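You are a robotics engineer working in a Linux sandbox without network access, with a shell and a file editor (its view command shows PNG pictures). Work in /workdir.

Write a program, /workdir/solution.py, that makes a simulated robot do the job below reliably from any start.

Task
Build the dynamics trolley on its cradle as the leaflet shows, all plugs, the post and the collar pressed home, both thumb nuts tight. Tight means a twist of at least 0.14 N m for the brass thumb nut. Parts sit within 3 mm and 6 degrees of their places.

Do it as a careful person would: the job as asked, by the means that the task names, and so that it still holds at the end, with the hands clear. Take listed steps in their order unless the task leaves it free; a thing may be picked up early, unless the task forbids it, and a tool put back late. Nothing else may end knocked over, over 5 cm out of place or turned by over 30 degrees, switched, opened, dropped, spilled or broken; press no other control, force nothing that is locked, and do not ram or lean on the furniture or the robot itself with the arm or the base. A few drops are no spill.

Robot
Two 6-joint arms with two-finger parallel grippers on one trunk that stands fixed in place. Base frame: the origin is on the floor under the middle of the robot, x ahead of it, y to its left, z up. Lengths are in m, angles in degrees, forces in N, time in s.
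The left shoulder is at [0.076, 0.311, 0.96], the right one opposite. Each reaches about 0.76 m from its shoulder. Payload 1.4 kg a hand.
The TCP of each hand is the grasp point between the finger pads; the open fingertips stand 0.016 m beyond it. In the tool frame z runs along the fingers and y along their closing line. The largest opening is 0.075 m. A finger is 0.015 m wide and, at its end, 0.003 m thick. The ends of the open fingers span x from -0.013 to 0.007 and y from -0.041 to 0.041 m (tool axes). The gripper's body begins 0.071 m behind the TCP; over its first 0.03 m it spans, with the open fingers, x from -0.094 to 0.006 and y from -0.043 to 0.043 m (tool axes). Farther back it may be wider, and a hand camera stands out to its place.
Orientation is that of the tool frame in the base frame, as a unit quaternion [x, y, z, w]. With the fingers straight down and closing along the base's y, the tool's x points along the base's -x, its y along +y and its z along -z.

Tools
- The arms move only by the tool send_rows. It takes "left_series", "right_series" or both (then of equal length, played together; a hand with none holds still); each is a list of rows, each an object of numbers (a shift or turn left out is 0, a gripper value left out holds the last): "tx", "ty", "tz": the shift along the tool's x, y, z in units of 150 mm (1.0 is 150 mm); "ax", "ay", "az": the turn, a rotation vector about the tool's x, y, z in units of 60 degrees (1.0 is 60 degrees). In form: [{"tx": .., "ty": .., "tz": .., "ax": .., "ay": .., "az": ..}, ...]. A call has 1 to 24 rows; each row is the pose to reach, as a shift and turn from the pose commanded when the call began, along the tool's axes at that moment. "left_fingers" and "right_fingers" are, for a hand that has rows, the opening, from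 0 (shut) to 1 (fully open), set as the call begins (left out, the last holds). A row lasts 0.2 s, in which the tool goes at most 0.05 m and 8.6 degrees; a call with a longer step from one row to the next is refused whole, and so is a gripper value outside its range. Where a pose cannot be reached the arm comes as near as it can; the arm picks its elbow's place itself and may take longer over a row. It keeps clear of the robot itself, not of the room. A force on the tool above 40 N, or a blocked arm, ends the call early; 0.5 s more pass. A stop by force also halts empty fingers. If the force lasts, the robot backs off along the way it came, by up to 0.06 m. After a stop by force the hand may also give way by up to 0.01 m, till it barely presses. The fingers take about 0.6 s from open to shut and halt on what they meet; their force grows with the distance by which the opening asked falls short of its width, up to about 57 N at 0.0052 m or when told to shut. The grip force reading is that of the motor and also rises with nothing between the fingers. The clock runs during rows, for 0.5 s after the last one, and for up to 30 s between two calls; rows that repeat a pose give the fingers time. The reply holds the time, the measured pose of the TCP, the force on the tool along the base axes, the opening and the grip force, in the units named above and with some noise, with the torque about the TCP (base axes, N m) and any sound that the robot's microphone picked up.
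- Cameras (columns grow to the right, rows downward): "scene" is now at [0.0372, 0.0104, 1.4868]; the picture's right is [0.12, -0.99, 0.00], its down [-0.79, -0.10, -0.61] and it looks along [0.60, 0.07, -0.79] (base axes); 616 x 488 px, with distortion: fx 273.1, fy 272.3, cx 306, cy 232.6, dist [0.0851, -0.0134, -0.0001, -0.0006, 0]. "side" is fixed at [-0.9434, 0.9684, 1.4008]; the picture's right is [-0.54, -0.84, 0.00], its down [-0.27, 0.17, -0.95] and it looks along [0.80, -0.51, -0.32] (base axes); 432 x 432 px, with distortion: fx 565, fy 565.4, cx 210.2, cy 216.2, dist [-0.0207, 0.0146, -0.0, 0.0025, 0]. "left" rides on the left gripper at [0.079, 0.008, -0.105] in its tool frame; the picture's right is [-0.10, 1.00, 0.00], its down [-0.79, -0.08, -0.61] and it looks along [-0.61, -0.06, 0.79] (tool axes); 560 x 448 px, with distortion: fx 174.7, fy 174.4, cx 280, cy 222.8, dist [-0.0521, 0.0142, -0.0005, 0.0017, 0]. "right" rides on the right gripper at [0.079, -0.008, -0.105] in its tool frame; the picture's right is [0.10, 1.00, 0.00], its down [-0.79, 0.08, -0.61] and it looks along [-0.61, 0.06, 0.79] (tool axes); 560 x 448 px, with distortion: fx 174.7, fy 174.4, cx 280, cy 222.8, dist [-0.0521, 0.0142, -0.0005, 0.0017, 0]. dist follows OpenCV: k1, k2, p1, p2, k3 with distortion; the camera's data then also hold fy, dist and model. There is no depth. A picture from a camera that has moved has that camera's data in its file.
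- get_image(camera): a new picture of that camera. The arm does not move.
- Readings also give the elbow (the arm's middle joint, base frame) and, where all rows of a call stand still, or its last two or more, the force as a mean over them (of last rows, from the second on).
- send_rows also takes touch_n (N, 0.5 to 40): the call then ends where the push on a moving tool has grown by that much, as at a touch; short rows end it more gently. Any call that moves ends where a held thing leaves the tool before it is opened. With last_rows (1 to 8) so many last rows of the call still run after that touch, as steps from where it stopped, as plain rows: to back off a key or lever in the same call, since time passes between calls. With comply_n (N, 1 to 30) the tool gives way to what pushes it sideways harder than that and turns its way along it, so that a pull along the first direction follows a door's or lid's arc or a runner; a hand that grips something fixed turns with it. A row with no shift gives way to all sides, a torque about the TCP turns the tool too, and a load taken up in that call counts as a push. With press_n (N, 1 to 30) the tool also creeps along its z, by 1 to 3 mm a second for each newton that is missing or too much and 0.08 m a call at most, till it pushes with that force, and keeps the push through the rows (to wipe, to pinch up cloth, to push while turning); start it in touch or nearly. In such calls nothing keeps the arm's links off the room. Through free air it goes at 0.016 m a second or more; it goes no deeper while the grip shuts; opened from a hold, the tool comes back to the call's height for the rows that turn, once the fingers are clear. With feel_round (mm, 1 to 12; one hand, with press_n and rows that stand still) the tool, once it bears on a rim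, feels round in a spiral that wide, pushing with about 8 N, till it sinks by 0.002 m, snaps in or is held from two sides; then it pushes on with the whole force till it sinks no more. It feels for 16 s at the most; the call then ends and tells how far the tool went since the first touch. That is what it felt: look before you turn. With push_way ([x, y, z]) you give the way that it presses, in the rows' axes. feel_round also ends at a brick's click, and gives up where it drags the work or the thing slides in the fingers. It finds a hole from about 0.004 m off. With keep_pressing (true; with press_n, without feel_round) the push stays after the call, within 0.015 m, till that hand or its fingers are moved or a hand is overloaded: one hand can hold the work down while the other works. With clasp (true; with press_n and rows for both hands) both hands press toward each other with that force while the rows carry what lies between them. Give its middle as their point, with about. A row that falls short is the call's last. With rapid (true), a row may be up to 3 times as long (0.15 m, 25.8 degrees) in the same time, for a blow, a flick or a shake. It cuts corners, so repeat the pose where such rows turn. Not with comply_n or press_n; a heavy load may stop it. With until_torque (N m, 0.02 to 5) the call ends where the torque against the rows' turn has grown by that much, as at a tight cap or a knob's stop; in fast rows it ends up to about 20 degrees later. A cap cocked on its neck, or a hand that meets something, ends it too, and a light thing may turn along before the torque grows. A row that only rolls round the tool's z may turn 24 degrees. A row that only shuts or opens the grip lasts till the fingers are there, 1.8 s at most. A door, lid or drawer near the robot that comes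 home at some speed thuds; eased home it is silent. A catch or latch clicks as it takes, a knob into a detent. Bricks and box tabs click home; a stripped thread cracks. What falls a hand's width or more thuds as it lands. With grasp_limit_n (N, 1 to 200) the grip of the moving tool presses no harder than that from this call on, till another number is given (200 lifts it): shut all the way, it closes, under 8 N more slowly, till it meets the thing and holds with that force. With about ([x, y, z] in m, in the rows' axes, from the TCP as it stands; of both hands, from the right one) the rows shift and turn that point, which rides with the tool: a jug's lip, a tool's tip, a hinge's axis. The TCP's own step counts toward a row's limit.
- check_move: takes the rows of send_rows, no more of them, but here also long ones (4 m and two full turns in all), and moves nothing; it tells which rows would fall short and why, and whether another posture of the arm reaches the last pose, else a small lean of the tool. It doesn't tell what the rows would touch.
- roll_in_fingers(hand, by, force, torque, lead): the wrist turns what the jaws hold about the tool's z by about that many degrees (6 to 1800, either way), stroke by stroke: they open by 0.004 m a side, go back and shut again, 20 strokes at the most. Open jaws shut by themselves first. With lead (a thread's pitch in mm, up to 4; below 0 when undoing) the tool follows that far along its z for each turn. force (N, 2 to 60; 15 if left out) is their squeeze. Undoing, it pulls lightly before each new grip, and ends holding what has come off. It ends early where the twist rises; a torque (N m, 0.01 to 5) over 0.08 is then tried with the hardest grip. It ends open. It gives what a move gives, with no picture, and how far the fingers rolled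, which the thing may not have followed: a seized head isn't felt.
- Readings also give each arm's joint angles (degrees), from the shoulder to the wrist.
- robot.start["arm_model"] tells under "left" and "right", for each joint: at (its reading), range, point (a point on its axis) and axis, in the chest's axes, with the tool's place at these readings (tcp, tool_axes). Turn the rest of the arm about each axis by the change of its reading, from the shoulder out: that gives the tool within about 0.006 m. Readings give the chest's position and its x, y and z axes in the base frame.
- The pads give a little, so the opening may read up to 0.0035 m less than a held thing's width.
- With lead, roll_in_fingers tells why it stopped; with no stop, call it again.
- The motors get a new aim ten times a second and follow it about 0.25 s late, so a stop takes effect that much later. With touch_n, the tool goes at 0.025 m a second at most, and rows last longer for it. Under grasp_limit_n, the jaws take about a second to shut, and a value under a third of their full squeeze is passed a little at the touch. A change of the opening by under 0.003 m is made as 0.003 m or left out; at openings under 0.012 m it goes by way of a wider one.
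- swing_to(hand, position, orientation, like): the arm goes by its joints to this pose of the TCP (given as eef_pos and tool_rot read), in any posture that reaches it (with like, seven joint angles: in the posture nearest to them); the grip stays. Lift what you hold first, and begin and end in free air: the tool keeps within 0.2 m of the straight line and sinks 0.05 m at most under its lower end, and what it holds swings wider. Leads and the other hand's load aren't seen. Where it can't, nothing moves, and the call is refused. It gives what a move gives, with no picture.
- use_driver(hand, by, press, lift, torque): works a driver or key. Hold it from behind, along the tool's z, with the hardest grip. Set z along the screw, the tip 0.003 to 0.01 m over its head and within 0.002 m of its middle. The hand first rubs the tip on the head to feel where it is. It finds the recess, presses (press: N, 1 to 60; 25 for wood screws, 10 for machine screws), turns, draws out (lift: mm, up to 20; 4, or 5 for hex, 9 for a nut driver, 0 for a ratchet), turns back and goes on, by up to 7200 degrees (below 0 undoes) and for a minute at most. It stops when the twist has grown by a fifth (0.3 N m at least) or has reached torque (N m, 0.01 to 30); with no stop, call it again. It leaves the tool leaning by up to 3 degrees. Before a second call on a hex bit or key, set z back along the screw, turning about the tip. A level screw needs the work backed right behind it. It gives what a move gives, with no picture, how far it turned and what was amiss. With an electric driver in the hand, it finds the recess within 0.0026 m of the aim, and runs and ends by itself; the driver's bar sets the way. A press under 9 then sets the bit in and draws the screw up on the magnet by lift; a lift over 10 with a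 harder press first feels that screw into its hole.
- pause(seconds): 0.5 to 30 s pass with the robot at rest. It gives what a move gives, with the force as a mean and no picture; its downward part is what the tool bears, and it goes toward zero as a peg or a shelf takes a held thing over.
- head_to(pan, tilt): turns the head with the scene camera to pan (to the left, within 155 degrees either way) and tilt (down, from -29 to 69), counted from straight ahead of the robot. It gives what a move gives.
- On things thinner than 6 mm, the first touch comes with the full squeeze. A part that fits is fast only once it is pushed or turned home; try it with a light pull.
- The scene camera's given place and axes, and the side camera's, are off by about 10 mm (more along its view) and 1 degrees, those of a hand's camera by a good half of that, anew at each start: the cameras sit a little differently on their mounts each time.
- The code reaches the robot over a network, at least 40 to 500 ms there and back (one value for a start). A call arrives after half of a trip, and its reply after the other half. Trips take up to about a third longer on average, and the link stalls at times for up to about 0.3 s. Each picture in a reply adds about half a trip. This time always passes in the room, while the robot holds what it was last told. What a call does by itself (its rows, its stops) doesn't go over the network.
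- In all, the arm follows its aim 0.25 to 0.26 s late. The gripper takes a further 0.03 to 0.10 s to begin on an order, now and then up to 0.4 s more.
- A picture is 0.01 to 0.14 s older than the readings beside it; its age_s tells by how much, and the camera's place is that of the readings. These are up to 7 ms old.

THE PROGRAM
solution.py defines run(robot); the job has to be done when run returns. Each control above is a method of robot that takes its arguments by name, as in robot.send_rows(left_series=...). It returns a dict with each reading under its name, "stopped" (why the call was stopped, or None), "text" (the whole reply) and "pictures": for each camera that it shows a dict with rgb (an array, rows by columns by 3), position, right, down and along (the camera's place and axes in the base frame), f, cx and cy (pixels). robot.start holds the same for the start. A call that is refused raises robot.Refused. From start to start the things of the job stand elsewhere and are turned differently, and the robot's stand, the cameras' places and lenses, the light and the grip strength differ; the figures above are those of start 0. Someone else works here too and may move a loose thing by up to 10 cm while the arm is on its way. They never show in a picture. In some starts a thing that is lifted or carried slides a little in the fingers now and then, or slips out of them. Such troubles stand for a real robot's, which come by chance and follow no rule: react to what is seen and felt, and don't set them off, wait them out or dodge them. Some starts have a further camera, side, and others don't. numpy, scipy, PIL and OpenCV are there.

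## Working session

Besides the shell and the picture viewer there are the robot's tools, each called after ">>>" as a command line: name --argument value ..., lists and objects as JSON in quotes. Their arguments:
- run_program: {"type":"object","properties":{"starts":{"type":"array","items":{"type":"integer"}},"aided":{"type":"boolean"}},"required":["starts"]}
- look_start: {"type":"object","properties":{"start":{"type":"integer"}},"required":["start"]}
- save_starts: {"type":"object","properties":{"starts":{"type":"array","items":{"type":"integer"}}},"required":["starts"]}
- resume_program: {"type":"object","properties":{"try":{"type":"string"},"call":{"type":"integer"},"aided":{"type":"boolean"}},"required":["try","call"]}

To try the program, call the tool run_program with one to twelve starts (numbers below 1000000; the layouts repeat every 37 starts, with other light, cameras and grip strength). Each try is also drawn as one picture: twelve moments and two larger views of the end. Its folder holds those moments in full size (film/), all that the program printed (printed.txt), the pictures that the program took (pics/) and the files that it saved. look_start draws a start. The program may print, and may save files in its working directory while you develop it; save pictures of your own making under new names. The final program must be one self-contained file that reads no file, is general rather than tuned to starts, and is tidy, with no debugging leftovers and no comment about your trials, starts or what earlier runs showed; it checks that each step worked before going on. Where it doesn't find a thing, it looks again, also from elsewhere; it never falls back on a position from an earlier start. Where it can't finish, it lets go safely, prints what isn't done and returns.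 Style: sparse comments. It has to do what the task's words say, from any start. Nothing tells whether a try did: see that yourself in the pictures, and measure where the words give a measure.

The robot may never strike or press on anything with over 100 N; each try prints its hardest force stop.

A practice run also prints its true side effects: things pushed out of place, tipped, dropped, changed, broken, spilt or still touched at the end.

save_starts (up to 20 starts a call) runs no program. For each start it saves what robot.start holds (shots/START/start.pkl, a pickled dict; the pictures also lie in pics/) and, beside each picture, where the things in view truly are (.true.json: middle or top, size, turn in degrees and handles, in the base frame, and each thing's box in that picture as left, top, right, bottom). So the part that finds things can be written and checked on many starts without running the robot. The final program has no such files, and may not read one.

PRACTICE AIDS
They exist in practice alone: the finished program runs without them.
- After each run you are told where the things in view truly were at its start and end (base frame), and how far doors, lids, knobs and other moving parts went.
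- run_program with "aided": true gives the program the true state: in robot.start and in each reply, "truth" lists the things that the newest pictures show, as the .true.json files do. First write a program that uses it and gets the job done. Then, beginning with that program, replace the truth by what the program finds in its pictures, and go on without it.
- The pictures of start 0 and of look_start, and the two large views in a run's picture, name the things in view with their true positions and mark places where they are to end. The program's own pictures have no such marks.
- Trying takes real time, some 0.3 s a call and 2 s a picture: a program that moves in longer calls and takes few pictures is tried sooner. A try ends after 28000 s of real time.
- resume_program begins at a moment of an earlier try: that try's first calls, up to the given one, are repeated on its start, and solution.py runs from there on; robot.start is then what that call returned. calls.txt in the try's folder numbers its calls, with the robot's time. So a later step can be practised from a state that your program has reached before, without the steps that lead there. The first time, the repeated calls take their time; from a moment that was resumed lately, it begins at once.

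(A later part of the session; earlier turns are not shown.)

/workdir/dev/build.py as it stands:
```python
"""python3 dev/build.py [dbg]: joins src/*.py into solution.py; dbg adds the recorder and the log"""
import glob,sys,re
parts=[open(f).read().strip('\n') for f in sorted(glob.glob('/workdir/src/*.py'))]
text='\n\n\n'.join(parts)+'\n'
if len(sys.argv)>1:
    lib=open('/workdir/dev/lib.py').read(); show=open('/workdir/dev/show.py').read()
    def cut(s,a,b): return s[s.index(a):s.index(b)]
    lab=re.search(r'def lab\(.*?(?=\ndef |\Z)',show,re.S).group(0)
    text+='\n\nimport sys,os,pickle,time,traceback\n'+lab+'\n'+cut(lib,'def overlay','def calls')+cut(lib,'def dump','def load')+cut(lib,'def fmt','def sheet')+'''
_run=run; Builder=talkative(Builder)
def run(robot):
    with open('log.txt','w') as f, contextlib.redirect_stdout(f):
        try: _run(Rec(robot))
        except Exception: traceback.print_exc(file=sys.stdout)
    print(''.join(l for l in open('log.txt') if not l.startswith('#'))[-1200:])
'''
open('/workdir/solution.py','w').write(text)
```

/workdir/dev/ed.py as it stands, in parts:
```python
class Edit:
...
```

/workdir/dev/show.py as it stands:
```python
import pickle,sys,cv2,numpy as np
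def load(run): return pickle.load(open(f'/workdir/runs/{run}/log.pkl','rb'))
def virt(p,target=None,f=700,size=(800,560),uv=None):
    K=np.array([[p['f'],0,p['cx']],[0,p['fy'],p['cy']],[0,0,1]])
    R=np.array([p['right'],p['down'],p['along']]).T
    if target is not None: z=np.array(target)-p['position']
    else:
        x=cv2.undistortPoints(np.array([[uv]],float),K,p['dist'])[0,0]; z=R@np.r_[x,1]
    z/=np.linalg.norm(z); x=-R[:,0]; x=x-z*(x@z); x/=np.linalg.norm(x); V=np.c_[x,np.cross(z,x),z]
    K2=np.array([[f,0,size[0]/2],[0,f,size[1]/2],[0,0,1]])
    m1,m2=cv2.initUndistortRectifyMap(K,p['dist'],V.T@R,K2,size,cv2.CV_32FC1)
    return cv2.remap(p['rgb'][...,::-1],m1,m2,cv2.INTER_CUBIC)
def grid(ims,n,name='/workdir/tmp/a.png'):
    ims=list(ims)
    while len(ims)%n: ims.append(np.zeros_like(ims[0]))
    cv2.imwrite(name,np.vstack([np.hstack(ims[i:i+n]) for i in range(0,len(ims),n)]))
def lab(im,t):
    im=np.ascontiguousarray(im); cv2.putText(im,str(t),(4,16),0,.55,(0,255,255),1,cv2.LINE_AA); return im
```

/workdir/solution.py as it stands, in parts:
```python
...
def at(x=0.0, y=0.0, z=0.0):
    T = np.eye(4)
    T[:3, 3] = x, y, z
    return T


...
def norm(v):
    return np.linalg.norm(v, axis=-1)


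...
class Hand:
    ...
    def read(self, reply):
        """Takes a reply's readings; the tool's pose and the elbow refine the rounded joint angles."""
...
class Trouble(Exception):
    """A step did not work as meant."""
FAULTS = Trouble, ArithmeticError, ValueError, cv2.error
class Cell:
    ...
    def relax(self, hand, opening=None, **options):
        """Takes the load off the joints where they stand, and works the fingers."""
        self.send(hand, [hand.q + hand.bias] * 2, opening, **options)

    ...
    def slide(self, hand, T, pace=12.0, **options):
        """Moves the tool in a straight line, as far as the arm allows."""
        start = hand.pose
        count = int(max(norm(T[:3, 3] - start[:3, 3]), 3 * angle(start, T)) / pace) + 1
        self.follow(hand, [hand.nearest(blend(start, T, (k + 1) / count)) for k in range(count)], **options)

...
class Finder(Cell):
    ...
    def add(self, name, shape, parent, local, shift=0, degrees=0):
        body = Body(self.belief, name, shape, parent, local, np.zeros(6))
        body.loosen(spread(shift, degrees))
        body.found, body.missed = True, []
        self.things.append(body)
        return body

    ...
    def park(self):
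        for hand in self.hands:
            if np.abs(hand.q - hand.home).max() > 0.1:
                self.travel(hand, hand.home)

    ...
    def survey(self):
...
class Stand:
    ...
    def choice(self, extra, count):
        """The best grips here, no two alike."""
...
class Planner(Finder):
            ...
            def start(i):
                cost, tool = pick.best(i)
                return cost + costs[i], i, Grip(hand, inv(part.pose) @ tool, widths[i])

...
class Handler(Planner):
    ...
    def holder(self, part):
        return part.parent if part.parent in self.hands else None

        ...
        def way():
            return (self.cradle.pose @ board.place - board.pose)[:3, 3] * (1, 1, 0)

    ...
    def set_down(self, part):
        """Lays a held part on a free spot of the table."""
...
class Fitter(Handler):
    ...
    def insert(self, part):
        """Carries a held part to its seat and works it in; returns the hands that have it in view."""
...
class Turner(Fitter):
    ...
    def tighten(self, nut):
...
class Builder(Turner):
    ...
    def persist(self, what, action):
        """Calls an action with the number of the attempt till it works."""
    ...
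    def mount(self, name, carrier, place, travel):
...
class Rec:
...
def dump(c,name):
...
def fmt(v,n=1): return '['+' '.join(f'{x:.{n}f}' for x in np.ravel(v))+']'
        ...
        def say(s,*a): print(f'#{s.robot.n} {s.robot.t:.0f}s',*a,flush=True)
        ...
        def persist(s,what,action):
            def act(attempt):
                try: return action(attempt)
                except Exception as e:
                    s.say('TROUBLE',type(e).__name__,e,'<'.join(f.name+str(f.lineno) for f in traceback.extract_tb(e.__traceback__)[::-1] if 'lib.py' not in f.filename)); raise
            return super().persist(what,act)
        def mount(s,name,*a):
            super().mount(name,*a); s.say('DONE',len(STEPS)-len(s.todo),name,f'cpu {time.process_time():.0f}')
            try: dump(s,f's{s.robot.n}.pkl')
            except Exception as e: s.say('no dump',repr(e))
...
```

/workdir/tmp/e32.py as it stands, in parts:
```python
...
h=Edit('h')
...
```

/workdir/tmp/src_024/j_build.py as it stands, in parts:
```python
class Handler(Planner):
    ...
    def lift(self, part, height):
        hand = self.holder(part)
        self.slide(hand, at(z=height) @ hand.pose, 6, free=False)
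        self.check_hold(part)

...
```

View /workdir/tmp/a.png

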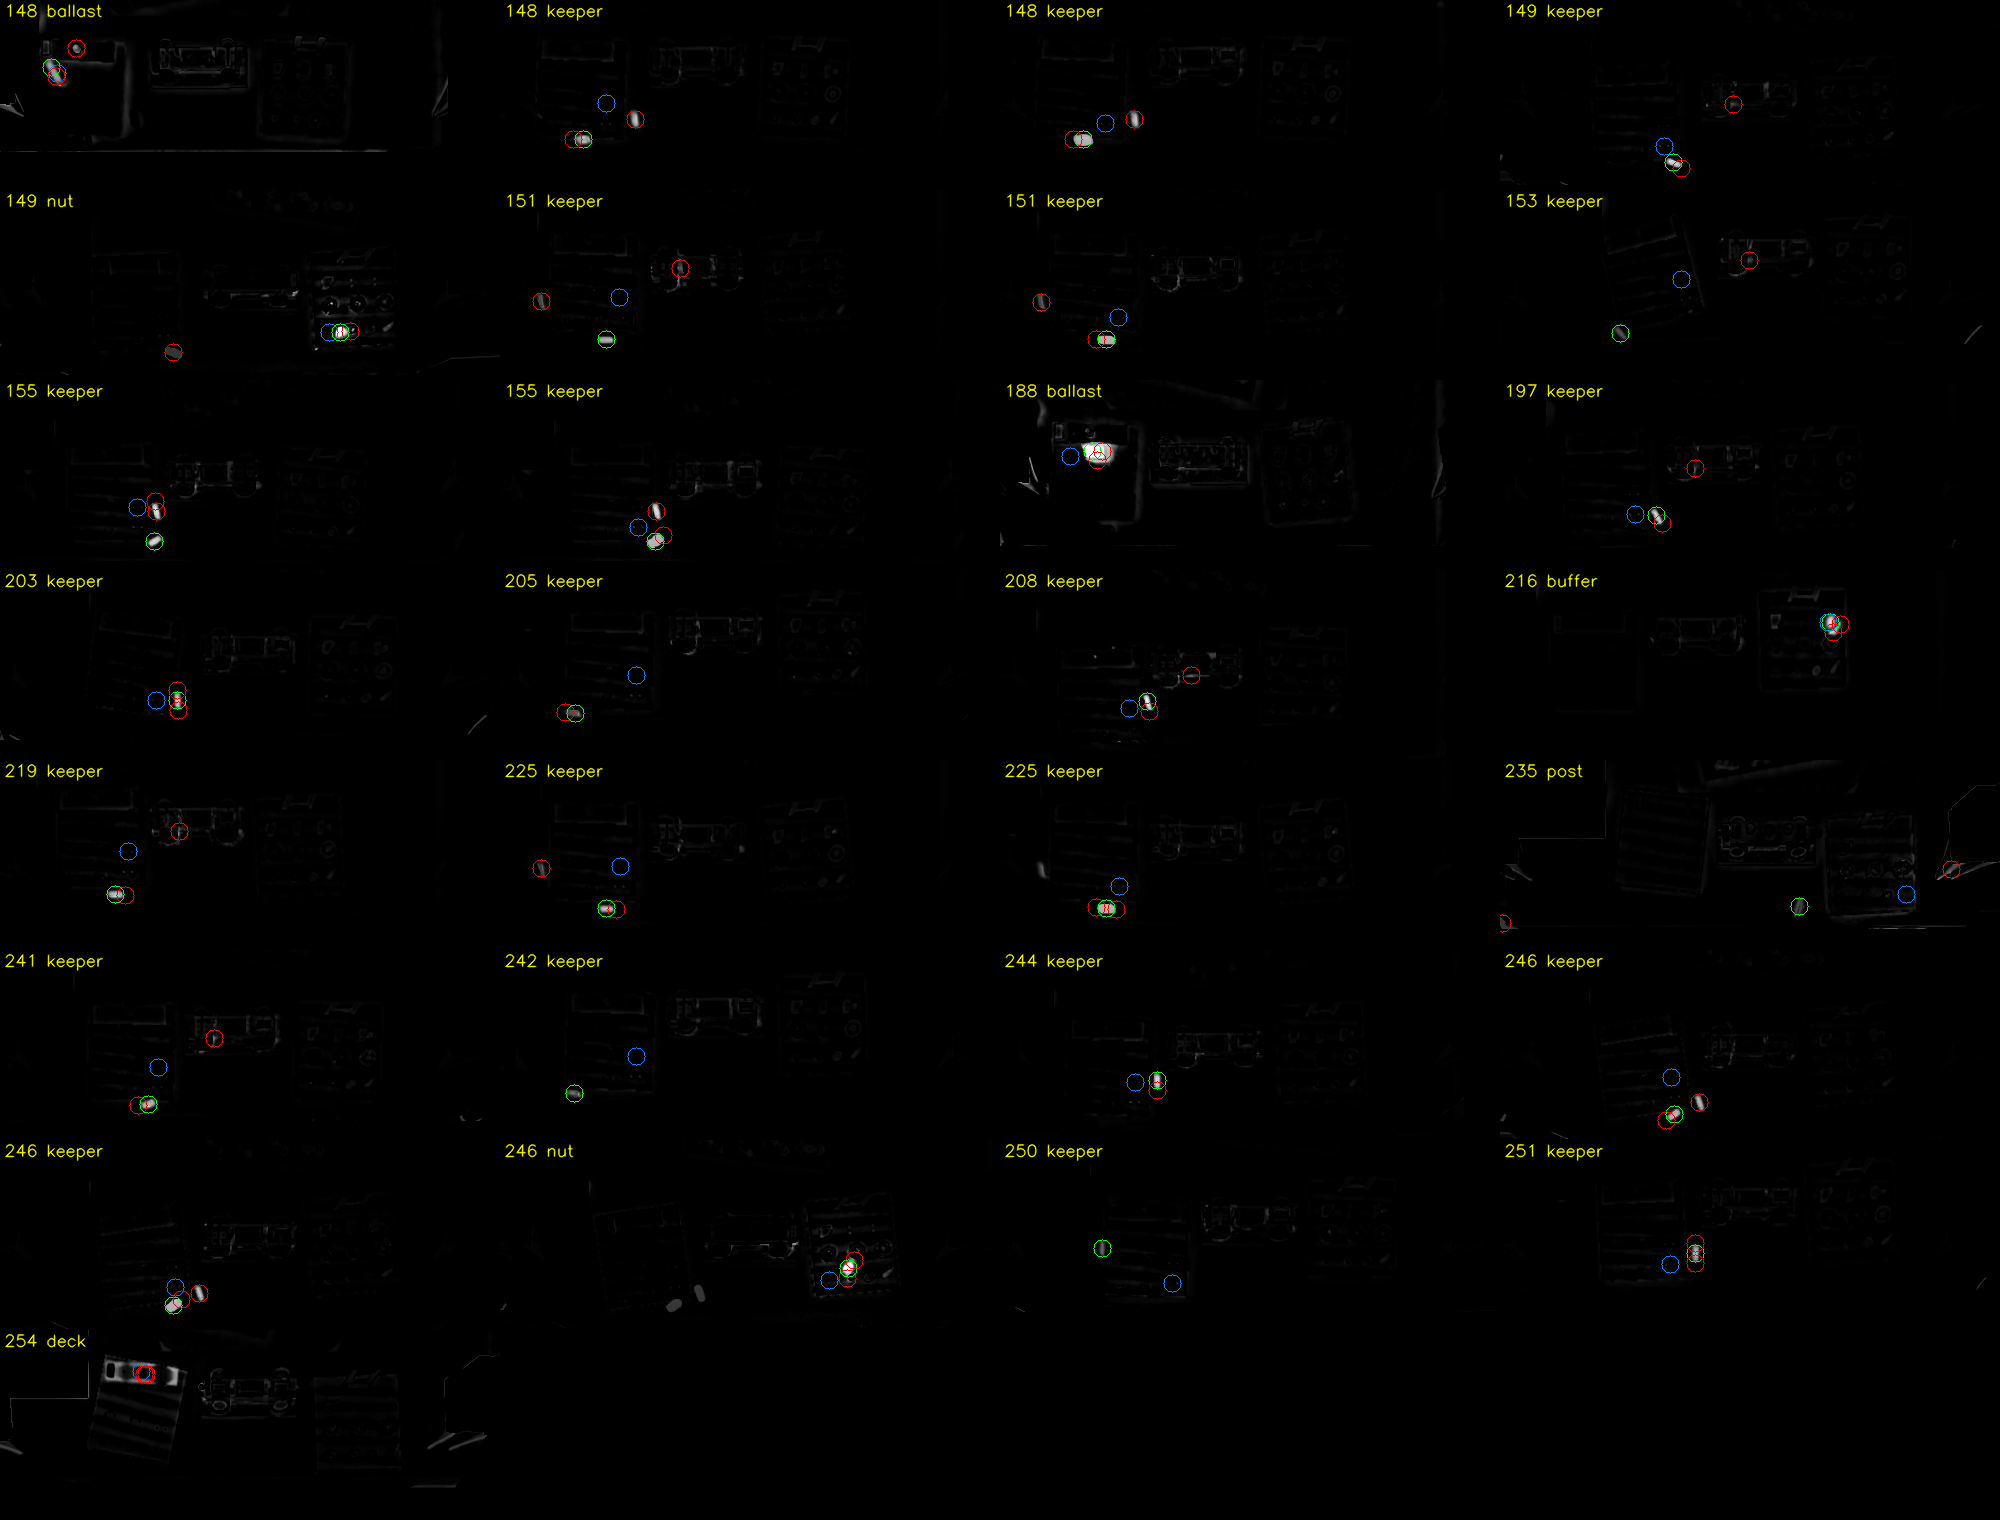

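```bash
cd /workdir && cat > tmp/e63.py <<'E'
import sys; sys.path.insert(0,'/workdir/dev')
from ed import Edit
e=Edit('h')
e("for T in (pose, body.pose) if norm(","for T in (pose, body.rested, body.pose) if norm(")
e("body.found, body.missed, body.failed = True, [], []","body.found, body.rested, body.missed, body.failed = True, body.pose, [], []")
E
python3 tmp/e63.py
cat > dev/drop.py <<'E'
class Dropper(Builder):
    """Practice only: lets parts fall after the lift."""
    ATTEMPTS=6
    def grasp(s,part,grip):
        super().grasp(part,grip)
        rng=s.__dict__.setdefault('_rng',np.random.default_rng(int(s.robot.start['left_eef_pos'][0]*1e4)+int(s.robot.start['right_eef_pos'][1]*-1e4)))
        if hasattr(part,'dropped'): return
        part.dropped=rng.random()<ODDS.get(part.name,0.5)
        if not part.dropped: return
        hand=grip.hand; way=np.r_[rng.normal(0,1,2)*rng.choice([3,3,16]),0]
        way[2]=-rng.uniform(0,18) if norm(way)<8 else 0
        s.slide(hand,at(*way)@hand.pose,6,free=False)
        s.say('DROP',part.name,fmt(way,0),fmt(part.middle,0))
        with contextlib.suppress(Trouble): s.relax(hand,max(hand.width+16,20))
        s.slide(hand,at(z=25)@hand.pose,8,free=False)
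        s.relax(hand,0); s.relax(hand); hand.emptied=True
        raise Trouble('dropped on purpose')
    def build(s):
        s.persist('looking round',lambda attempt:s.survey()); bad=set()
        while s.todo:
            step=s.todo[0]
            if not ('post' in bad and step[0] in ('brass mass','red mass','collar') or 'deck' in bad or 'clip' in bad and step[0]=='card'):
                try: s.mount(*step)
                except Trouble as t:
                    s.say('FAILED',step[0]); bad.add(step[0]); part=s.current
                    try: dump(s,f'x{s.robot.n}.pkl')
                    except Exception: pass
                    for action in (s.withdraw,lambda:s.holder(part) and s.set_down(part),s.park):
                        with contextlib.suppress(*FAULTS): action()
                    part.seated=True
                    if any(h.held for h in s.hands): break
            del s.todo[0]
        s.persist('putting the board back',s.put_back); s.park(); print('failed:',bad)
ODDS={'card':0,'post':0.7,'deck':0.6,'clip':0.6,'collar':0.6,'tow eye':0.6,'buffer':0.6,'keeper':0.3,'wheel set':0.4,'nut':0.35,'brass mass':0.3}
Builder=Dropper; Dropper.__qualname__='Dropper'
E
python3 - <<'E'
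s=open('/workdir/dev/build.py').read()
if 'drop' not in s:
    s=s.replace("open('/workdir/solution.py','w')","    if sys.argv[1]=='drop': text+=open('/workdir/dev/drop.py').read()\nopen('/workdir/solution.py','w')")
    open('/workdir/dev/build.py','w').write(s)
E
tail -8 dev/build.py; cat src/b_models.py | sed -n 82,185p
```

```text
def run(robot):
    with open('log.txt','w') as f, contextlib.redirect_stdout(f):
        try: _run(Rec(robot))
        except Exception: traceback.print_exc(file=sys.stdout)
    print(''.join(l for l in open('log.txt') if not l.startswith('#'))[-1200:])
'''
    if sys.argv[1]=='drop': text+=open('/workdir/dev/drop.py').read()
open('/workdir/solution.py','w').write(text)

def hand_points(hand, opening, fine=True):
    points, side = hand_skin(hand, fine)
    return points + side * np.asarray(opening)[..., None, None] / 2


class Kind:
    """A sort of part. holds: (pose, half sizes, axes along which the fingers may close).

    turns: how many turns about z leave it unchanged. weight is in N. shows: the least score that it has in a picture.
    corner: the slopes along x and y with which it is lowered. poke: the opening of fingers that press on its top.
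    falls: the height over its seat from which it slides home by itself. play: how far off its seat it still goes in.
    row: half the span of a plug's pins along x and y. spared: further room that the fingers keep out of.
    """

    def __init__(self, solids, holds, turns, pressed=False, play=0.6, weight=0.15, flips=False, shows=0.25,
                 corner=(0, 0), poke=0, falls=2, thin=False, row=np.inf, spared=()):
        self.shape, self.bulk = Shape(*solids), Shape(*solids, *spared)
        self.holds, self.pressed, self.play, self.weight, self.falls = holds, pressed, play, weight, falls
        self.round, self.flips, self.shows, self.thin, self.row = turns > 2, flips, shows, thin, row
        self.plug = pressed and not self.round
        self.same = np.array([turn(EZ, 360 * k / turns) @ turn(EX, 180 * f) for f in range(1 + flips) for k in range(turns)])
        self.colour, self.corner, self.poke = solids[0].colour, np.r_[corner, 0], poke

    def rocked(self, x, y):
        """The turn that takes the corner on those sides down."""
        return step(np.r_[0, 0, 0, np.cross(EZ, self.corner * (x, y, 0))])

    def grips(self):
        return make_grips(self)


def disc(radius, height, bore, colour, shade, **kw):
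    solids = [rod(2, (0, 0), (0, height), radius, colour), hole(0, 0, height, bore, shade)]
    return Kind(solids, [(at(z=height / 2), (0, radius, height / 2), 'y')], 24, **kw)


def make_kinds():
    plug = pins((0, -9), (0, 9))
    block = [(at(0, y, 8.8), (8.7, 7.7, 8.8), 'x') for y in (-8, 8)] + [(at(z=8.8), (8.7, 15.7, 8.8), 'xy')]
    wheels = [rod(2, (0, 0), (-36.5, 36.5), 2.4, (135, 130, 128))]
    for s in BOTH:
        wheels += [rod(2, (0, 0), (s * 36.5, s * 43.8), 23, BLACK), rod(2, (0, 0), (s * 36.4, s * 43.9), 19.8, (190, 183, 172)),
                   rod(2, (0, 0), (s * 31, s * 36.5), 5, (180, 173, 162), drawn=False)]
    deck = [box(105, 27, (0, 6.2), ALLOY), rod(2, (0, 0), (6.2, 13.8), 12.8, BLACK), hole(0, 0, 13.8, 4, (12, 12, 12)),
            box((-100, -80), 20, (6.2, 11), GREEN)]
    for s in BOTH:
        deck += [hole(s * 52, 0, 6.2, 3.3, (60, 55, 52)), hole(-90, s * 9, 11, 2.5, (18, 50, 25))]
    boss = [(turn(EZ, yaw) @ at(z=10), (12.8, 0, 3.8), 'x') for yaw in range(-60, 61, 15)]
    ring = rod(2, (-18, 0), (7.9, 10.1), 8, None)
    return {
        'wheel set': Kind(wheels, [(at(z=16.5), (0, 2.4, 8), 'y'), (at(z=40.1), (0, 23, 3.6), 'y'),
                                   (at(15, 0, 40.1), (7, 10, 3.7), 'z')], 24, weight=0.4, flips=True),
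        'ballast': Kind([box(30, 15, (0, 20), IRON)], [(at(z=10), (30, 15, 10), 'xy')], 2, weight=2.6, corner=(0.05, 0.1)),
        'keeper': Kind([box(19.8, 8.6, (0, 14), YELLOW)] + pins((-12.5, 0), (12.5, 0)),
                       [(at(z=7), (19.8, 8.6, 7), 'xyz'), (at(11, 0, 7), (8.8, 8.6, 7), 'y')], 2, True, 0.75, row=(12.5, 0)),
        'tow eye': Kind([box(8.7, 15.7, (0, 17.6), WHITE, shade=0.3), ring] + plug, block, 1, True, 0.75, row=(0, 9),
                        spared=[rod(2, (-18, 0), (7, 11), 8.8, None)]),
        'buffer': Kind([box(8.7, 15.7, (0, 17.6), RED), rod(0, (0, 9), (8.7, 18), 3.8, STEEL),
                        rod(0, (0, 9), (18, 27.3), 7.8, BLACK)] + plug, block, 1, True, 0.75, row=(0, 9)),
        'deck': Kind(deck, [(at(z=3.1), (15, 27, 3.1), 'y'), *boss], 1, weight=1.5),
        'nut': Kind([rod(2, (0, 0), (4, 14), 10.8, BRASS), rod(2, (0, 0), (0, 4), 7, BRASS), hole(0, 0, 14, 3.2, (45, 30, 10))],
                    [(at(z=9), (0, 10.5, 5), 'y')], 24),
        'post': Kind([rod(2, (0, 0), span, radius, (128, 124, 122), shiny=True) for span, radius in (((0, 46), 5.6), ((-13, 0), 3.8))],
                     [(at(z=30), (0, 5.6, 15), 'y')], 24, True, shows=-1),
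        'brass mass': disc(24, 7, 6.5, BRASS, (110, 85, 55), weight=1, falls=10),
        'red mass': disc(24, 11, 6.5, RED, (80, 25, 20), weight=1, falls=10),
        'clip': Kind([box(9.6, 13.8, (0, 15.4), GREEN), box(14.8, 7, (12, 31.8), GREEN)] + plug,
                     [(at(z=23), (14.8, 7, 8.8), 'xy'), (at(z=7.5), (9.6, 13.8, 7.5), 'xy')], 2, True, 0.75, row=(0, 9),
                     spared=[box(9.6, 13.8, (15, 18), None)]),
        'collar': disc(12, 14, 6.4, (52, 51, 54), (20, 18, 17), pressed=True, poke=15),
        'card': Kind([box(45, 1, (0, 25.8), BLACK)] + [box((s * 20.2, s * 45), 1, (25.8, 55), BLACK) for s in BOTH],
                     [(at(32.6, 0, 42), (12.4, 1, 13), 'y'), (at(z=19), (18, 1, 6.8), 'y')], 2, falls=8, thin=True),
        'stand': Kind([rod(2, (0, 0), span, radius, WOOD, drawn=False) for span, radius in (((0, 10), 12), ((10, 16), 4.7))],
                      [(at(z=5), (0, 12, 5), 'y')], 24, shows=-1),
    }


ON_ITS_WHEELS = turn(EX, 90)
BOARD = box(125, 140, (0, 22), WOOD)
BOARDS = [
    ([box((s * 60, s * 85), (76, 124), (22, 32), WOOD, drawn=False) for s in BOTH]
     + [hole(83 + s * 12.5, y, 22, 3.3, (55, 38, 20)) for s in BOTH for y in (-105, -45)],
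     [('deck', at(0, 100, 32)), ('ballast', at(-60, 35, 22)), ('wheel set', at(-76, -75, 45) @ ON_ITS_WHEELS),
      ('wheel set', at(2, -75, 45) @ ON_ITS_WHEELS), ('keeper', at(83, -45, 22)), ('keeper', at(83, -105, 22))]),
    ([box(30, (110 + s * 1.5, 110 + s * 9), (22, 34), (160, 120, 78)) for s in BOTH],
     [('card', at(0, 110, 22)), ('clip', at(-85, 45, 22)), ('tow eye', at(-5, 45, 22)), ('buffer', at(65, 45, 22)),
      ('brass mass', at(-80, -25, 32)), ('brass mass', at(0, -25, 32)), ('red mass', at(80, -25, 32)),
      ('nut', at(-85, -100, 22)), ('nut', at(-20, -100, 22)), ('collar', at(35, -100, 22)), ('post', at(85, -100, 22))]),
]
# The leaflet's steps: the part, what carries it, its place there, and its way from the first touch to that place.
STEPS = [
    ('wheel set', 'chassis', at(88, 0, 46.2) @ ON_ITS_WHEELS, 8), ('wheel set', 'chassis', at(-88, 0, 46.2) @ ON_ITS_WHEELS, 8),
    ('ballast', 'chassis', at(0, 0, 38.8), 8),
    ('keeper', 'chassis', at(88, 0, 49.2), 10), ('keeper', 'chassis', at(-88, 0, 49.2), 10),
    ('tow eye', 'chassis', at(-120, 0, 50.7), 10), ('buffer', 'chassis', at(120, 0, 50.7), 10),
    ('deck', 'chassis', at(0, 0, 65), 17.7),
    ('nut', 'chassis', at(-52, 0, 77), 5.8), ('nut', 'chassis', at(52, 0, 77), 5.8),
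    ('post', 'deck', at(0, 0, 13.8), 13),
    ('brass mass', 'deck', at(0, 0, 13.8), 46), ('brass mass', 'deck', at(0, 0, 20.8), 39), ('red mass', 'deck', at(0, 0, 27.8), 32),
    ('clip', 'deck', at(-90, 0, 11), 10), ('collar', 'deck', at(0, 0, 38.8), 21),
    ('card', 'clip', at(0, 0, 15.4), 16.4),
]
```

```bash
cd /workdir && python3 - <<'E'
s=open('dev/drop.py').read()
s=s.replace("    def build(s):","    def tighten(s,nut): pass\n    def build(s):")
s=s.replace(s[s.index("ODDS={"):s.index("Builder=Dropper")],"ODDS={'card':0,'post':0.9,'deck':0.7,'clip':0.8,'collar':0.8,'tow eye':0.8,'buffer':0.8,'keeper':0.35,'wheel set':0.45,'nut':0.4,'brass mass':0.4,'ballast':0.7,'red mass':0.6}\n")
open('dev/drop.py','w').write(s)
E
python3 dev/build.py drop && python3 -c "import ast;ast.parse(open('solution.py').read())" && rm -rf tmp/src_040 && cp -r src tmp/src_040; df -h /workdir | tail -1
```

```text
/dev/vda        252G   37G   45G  46% /
```

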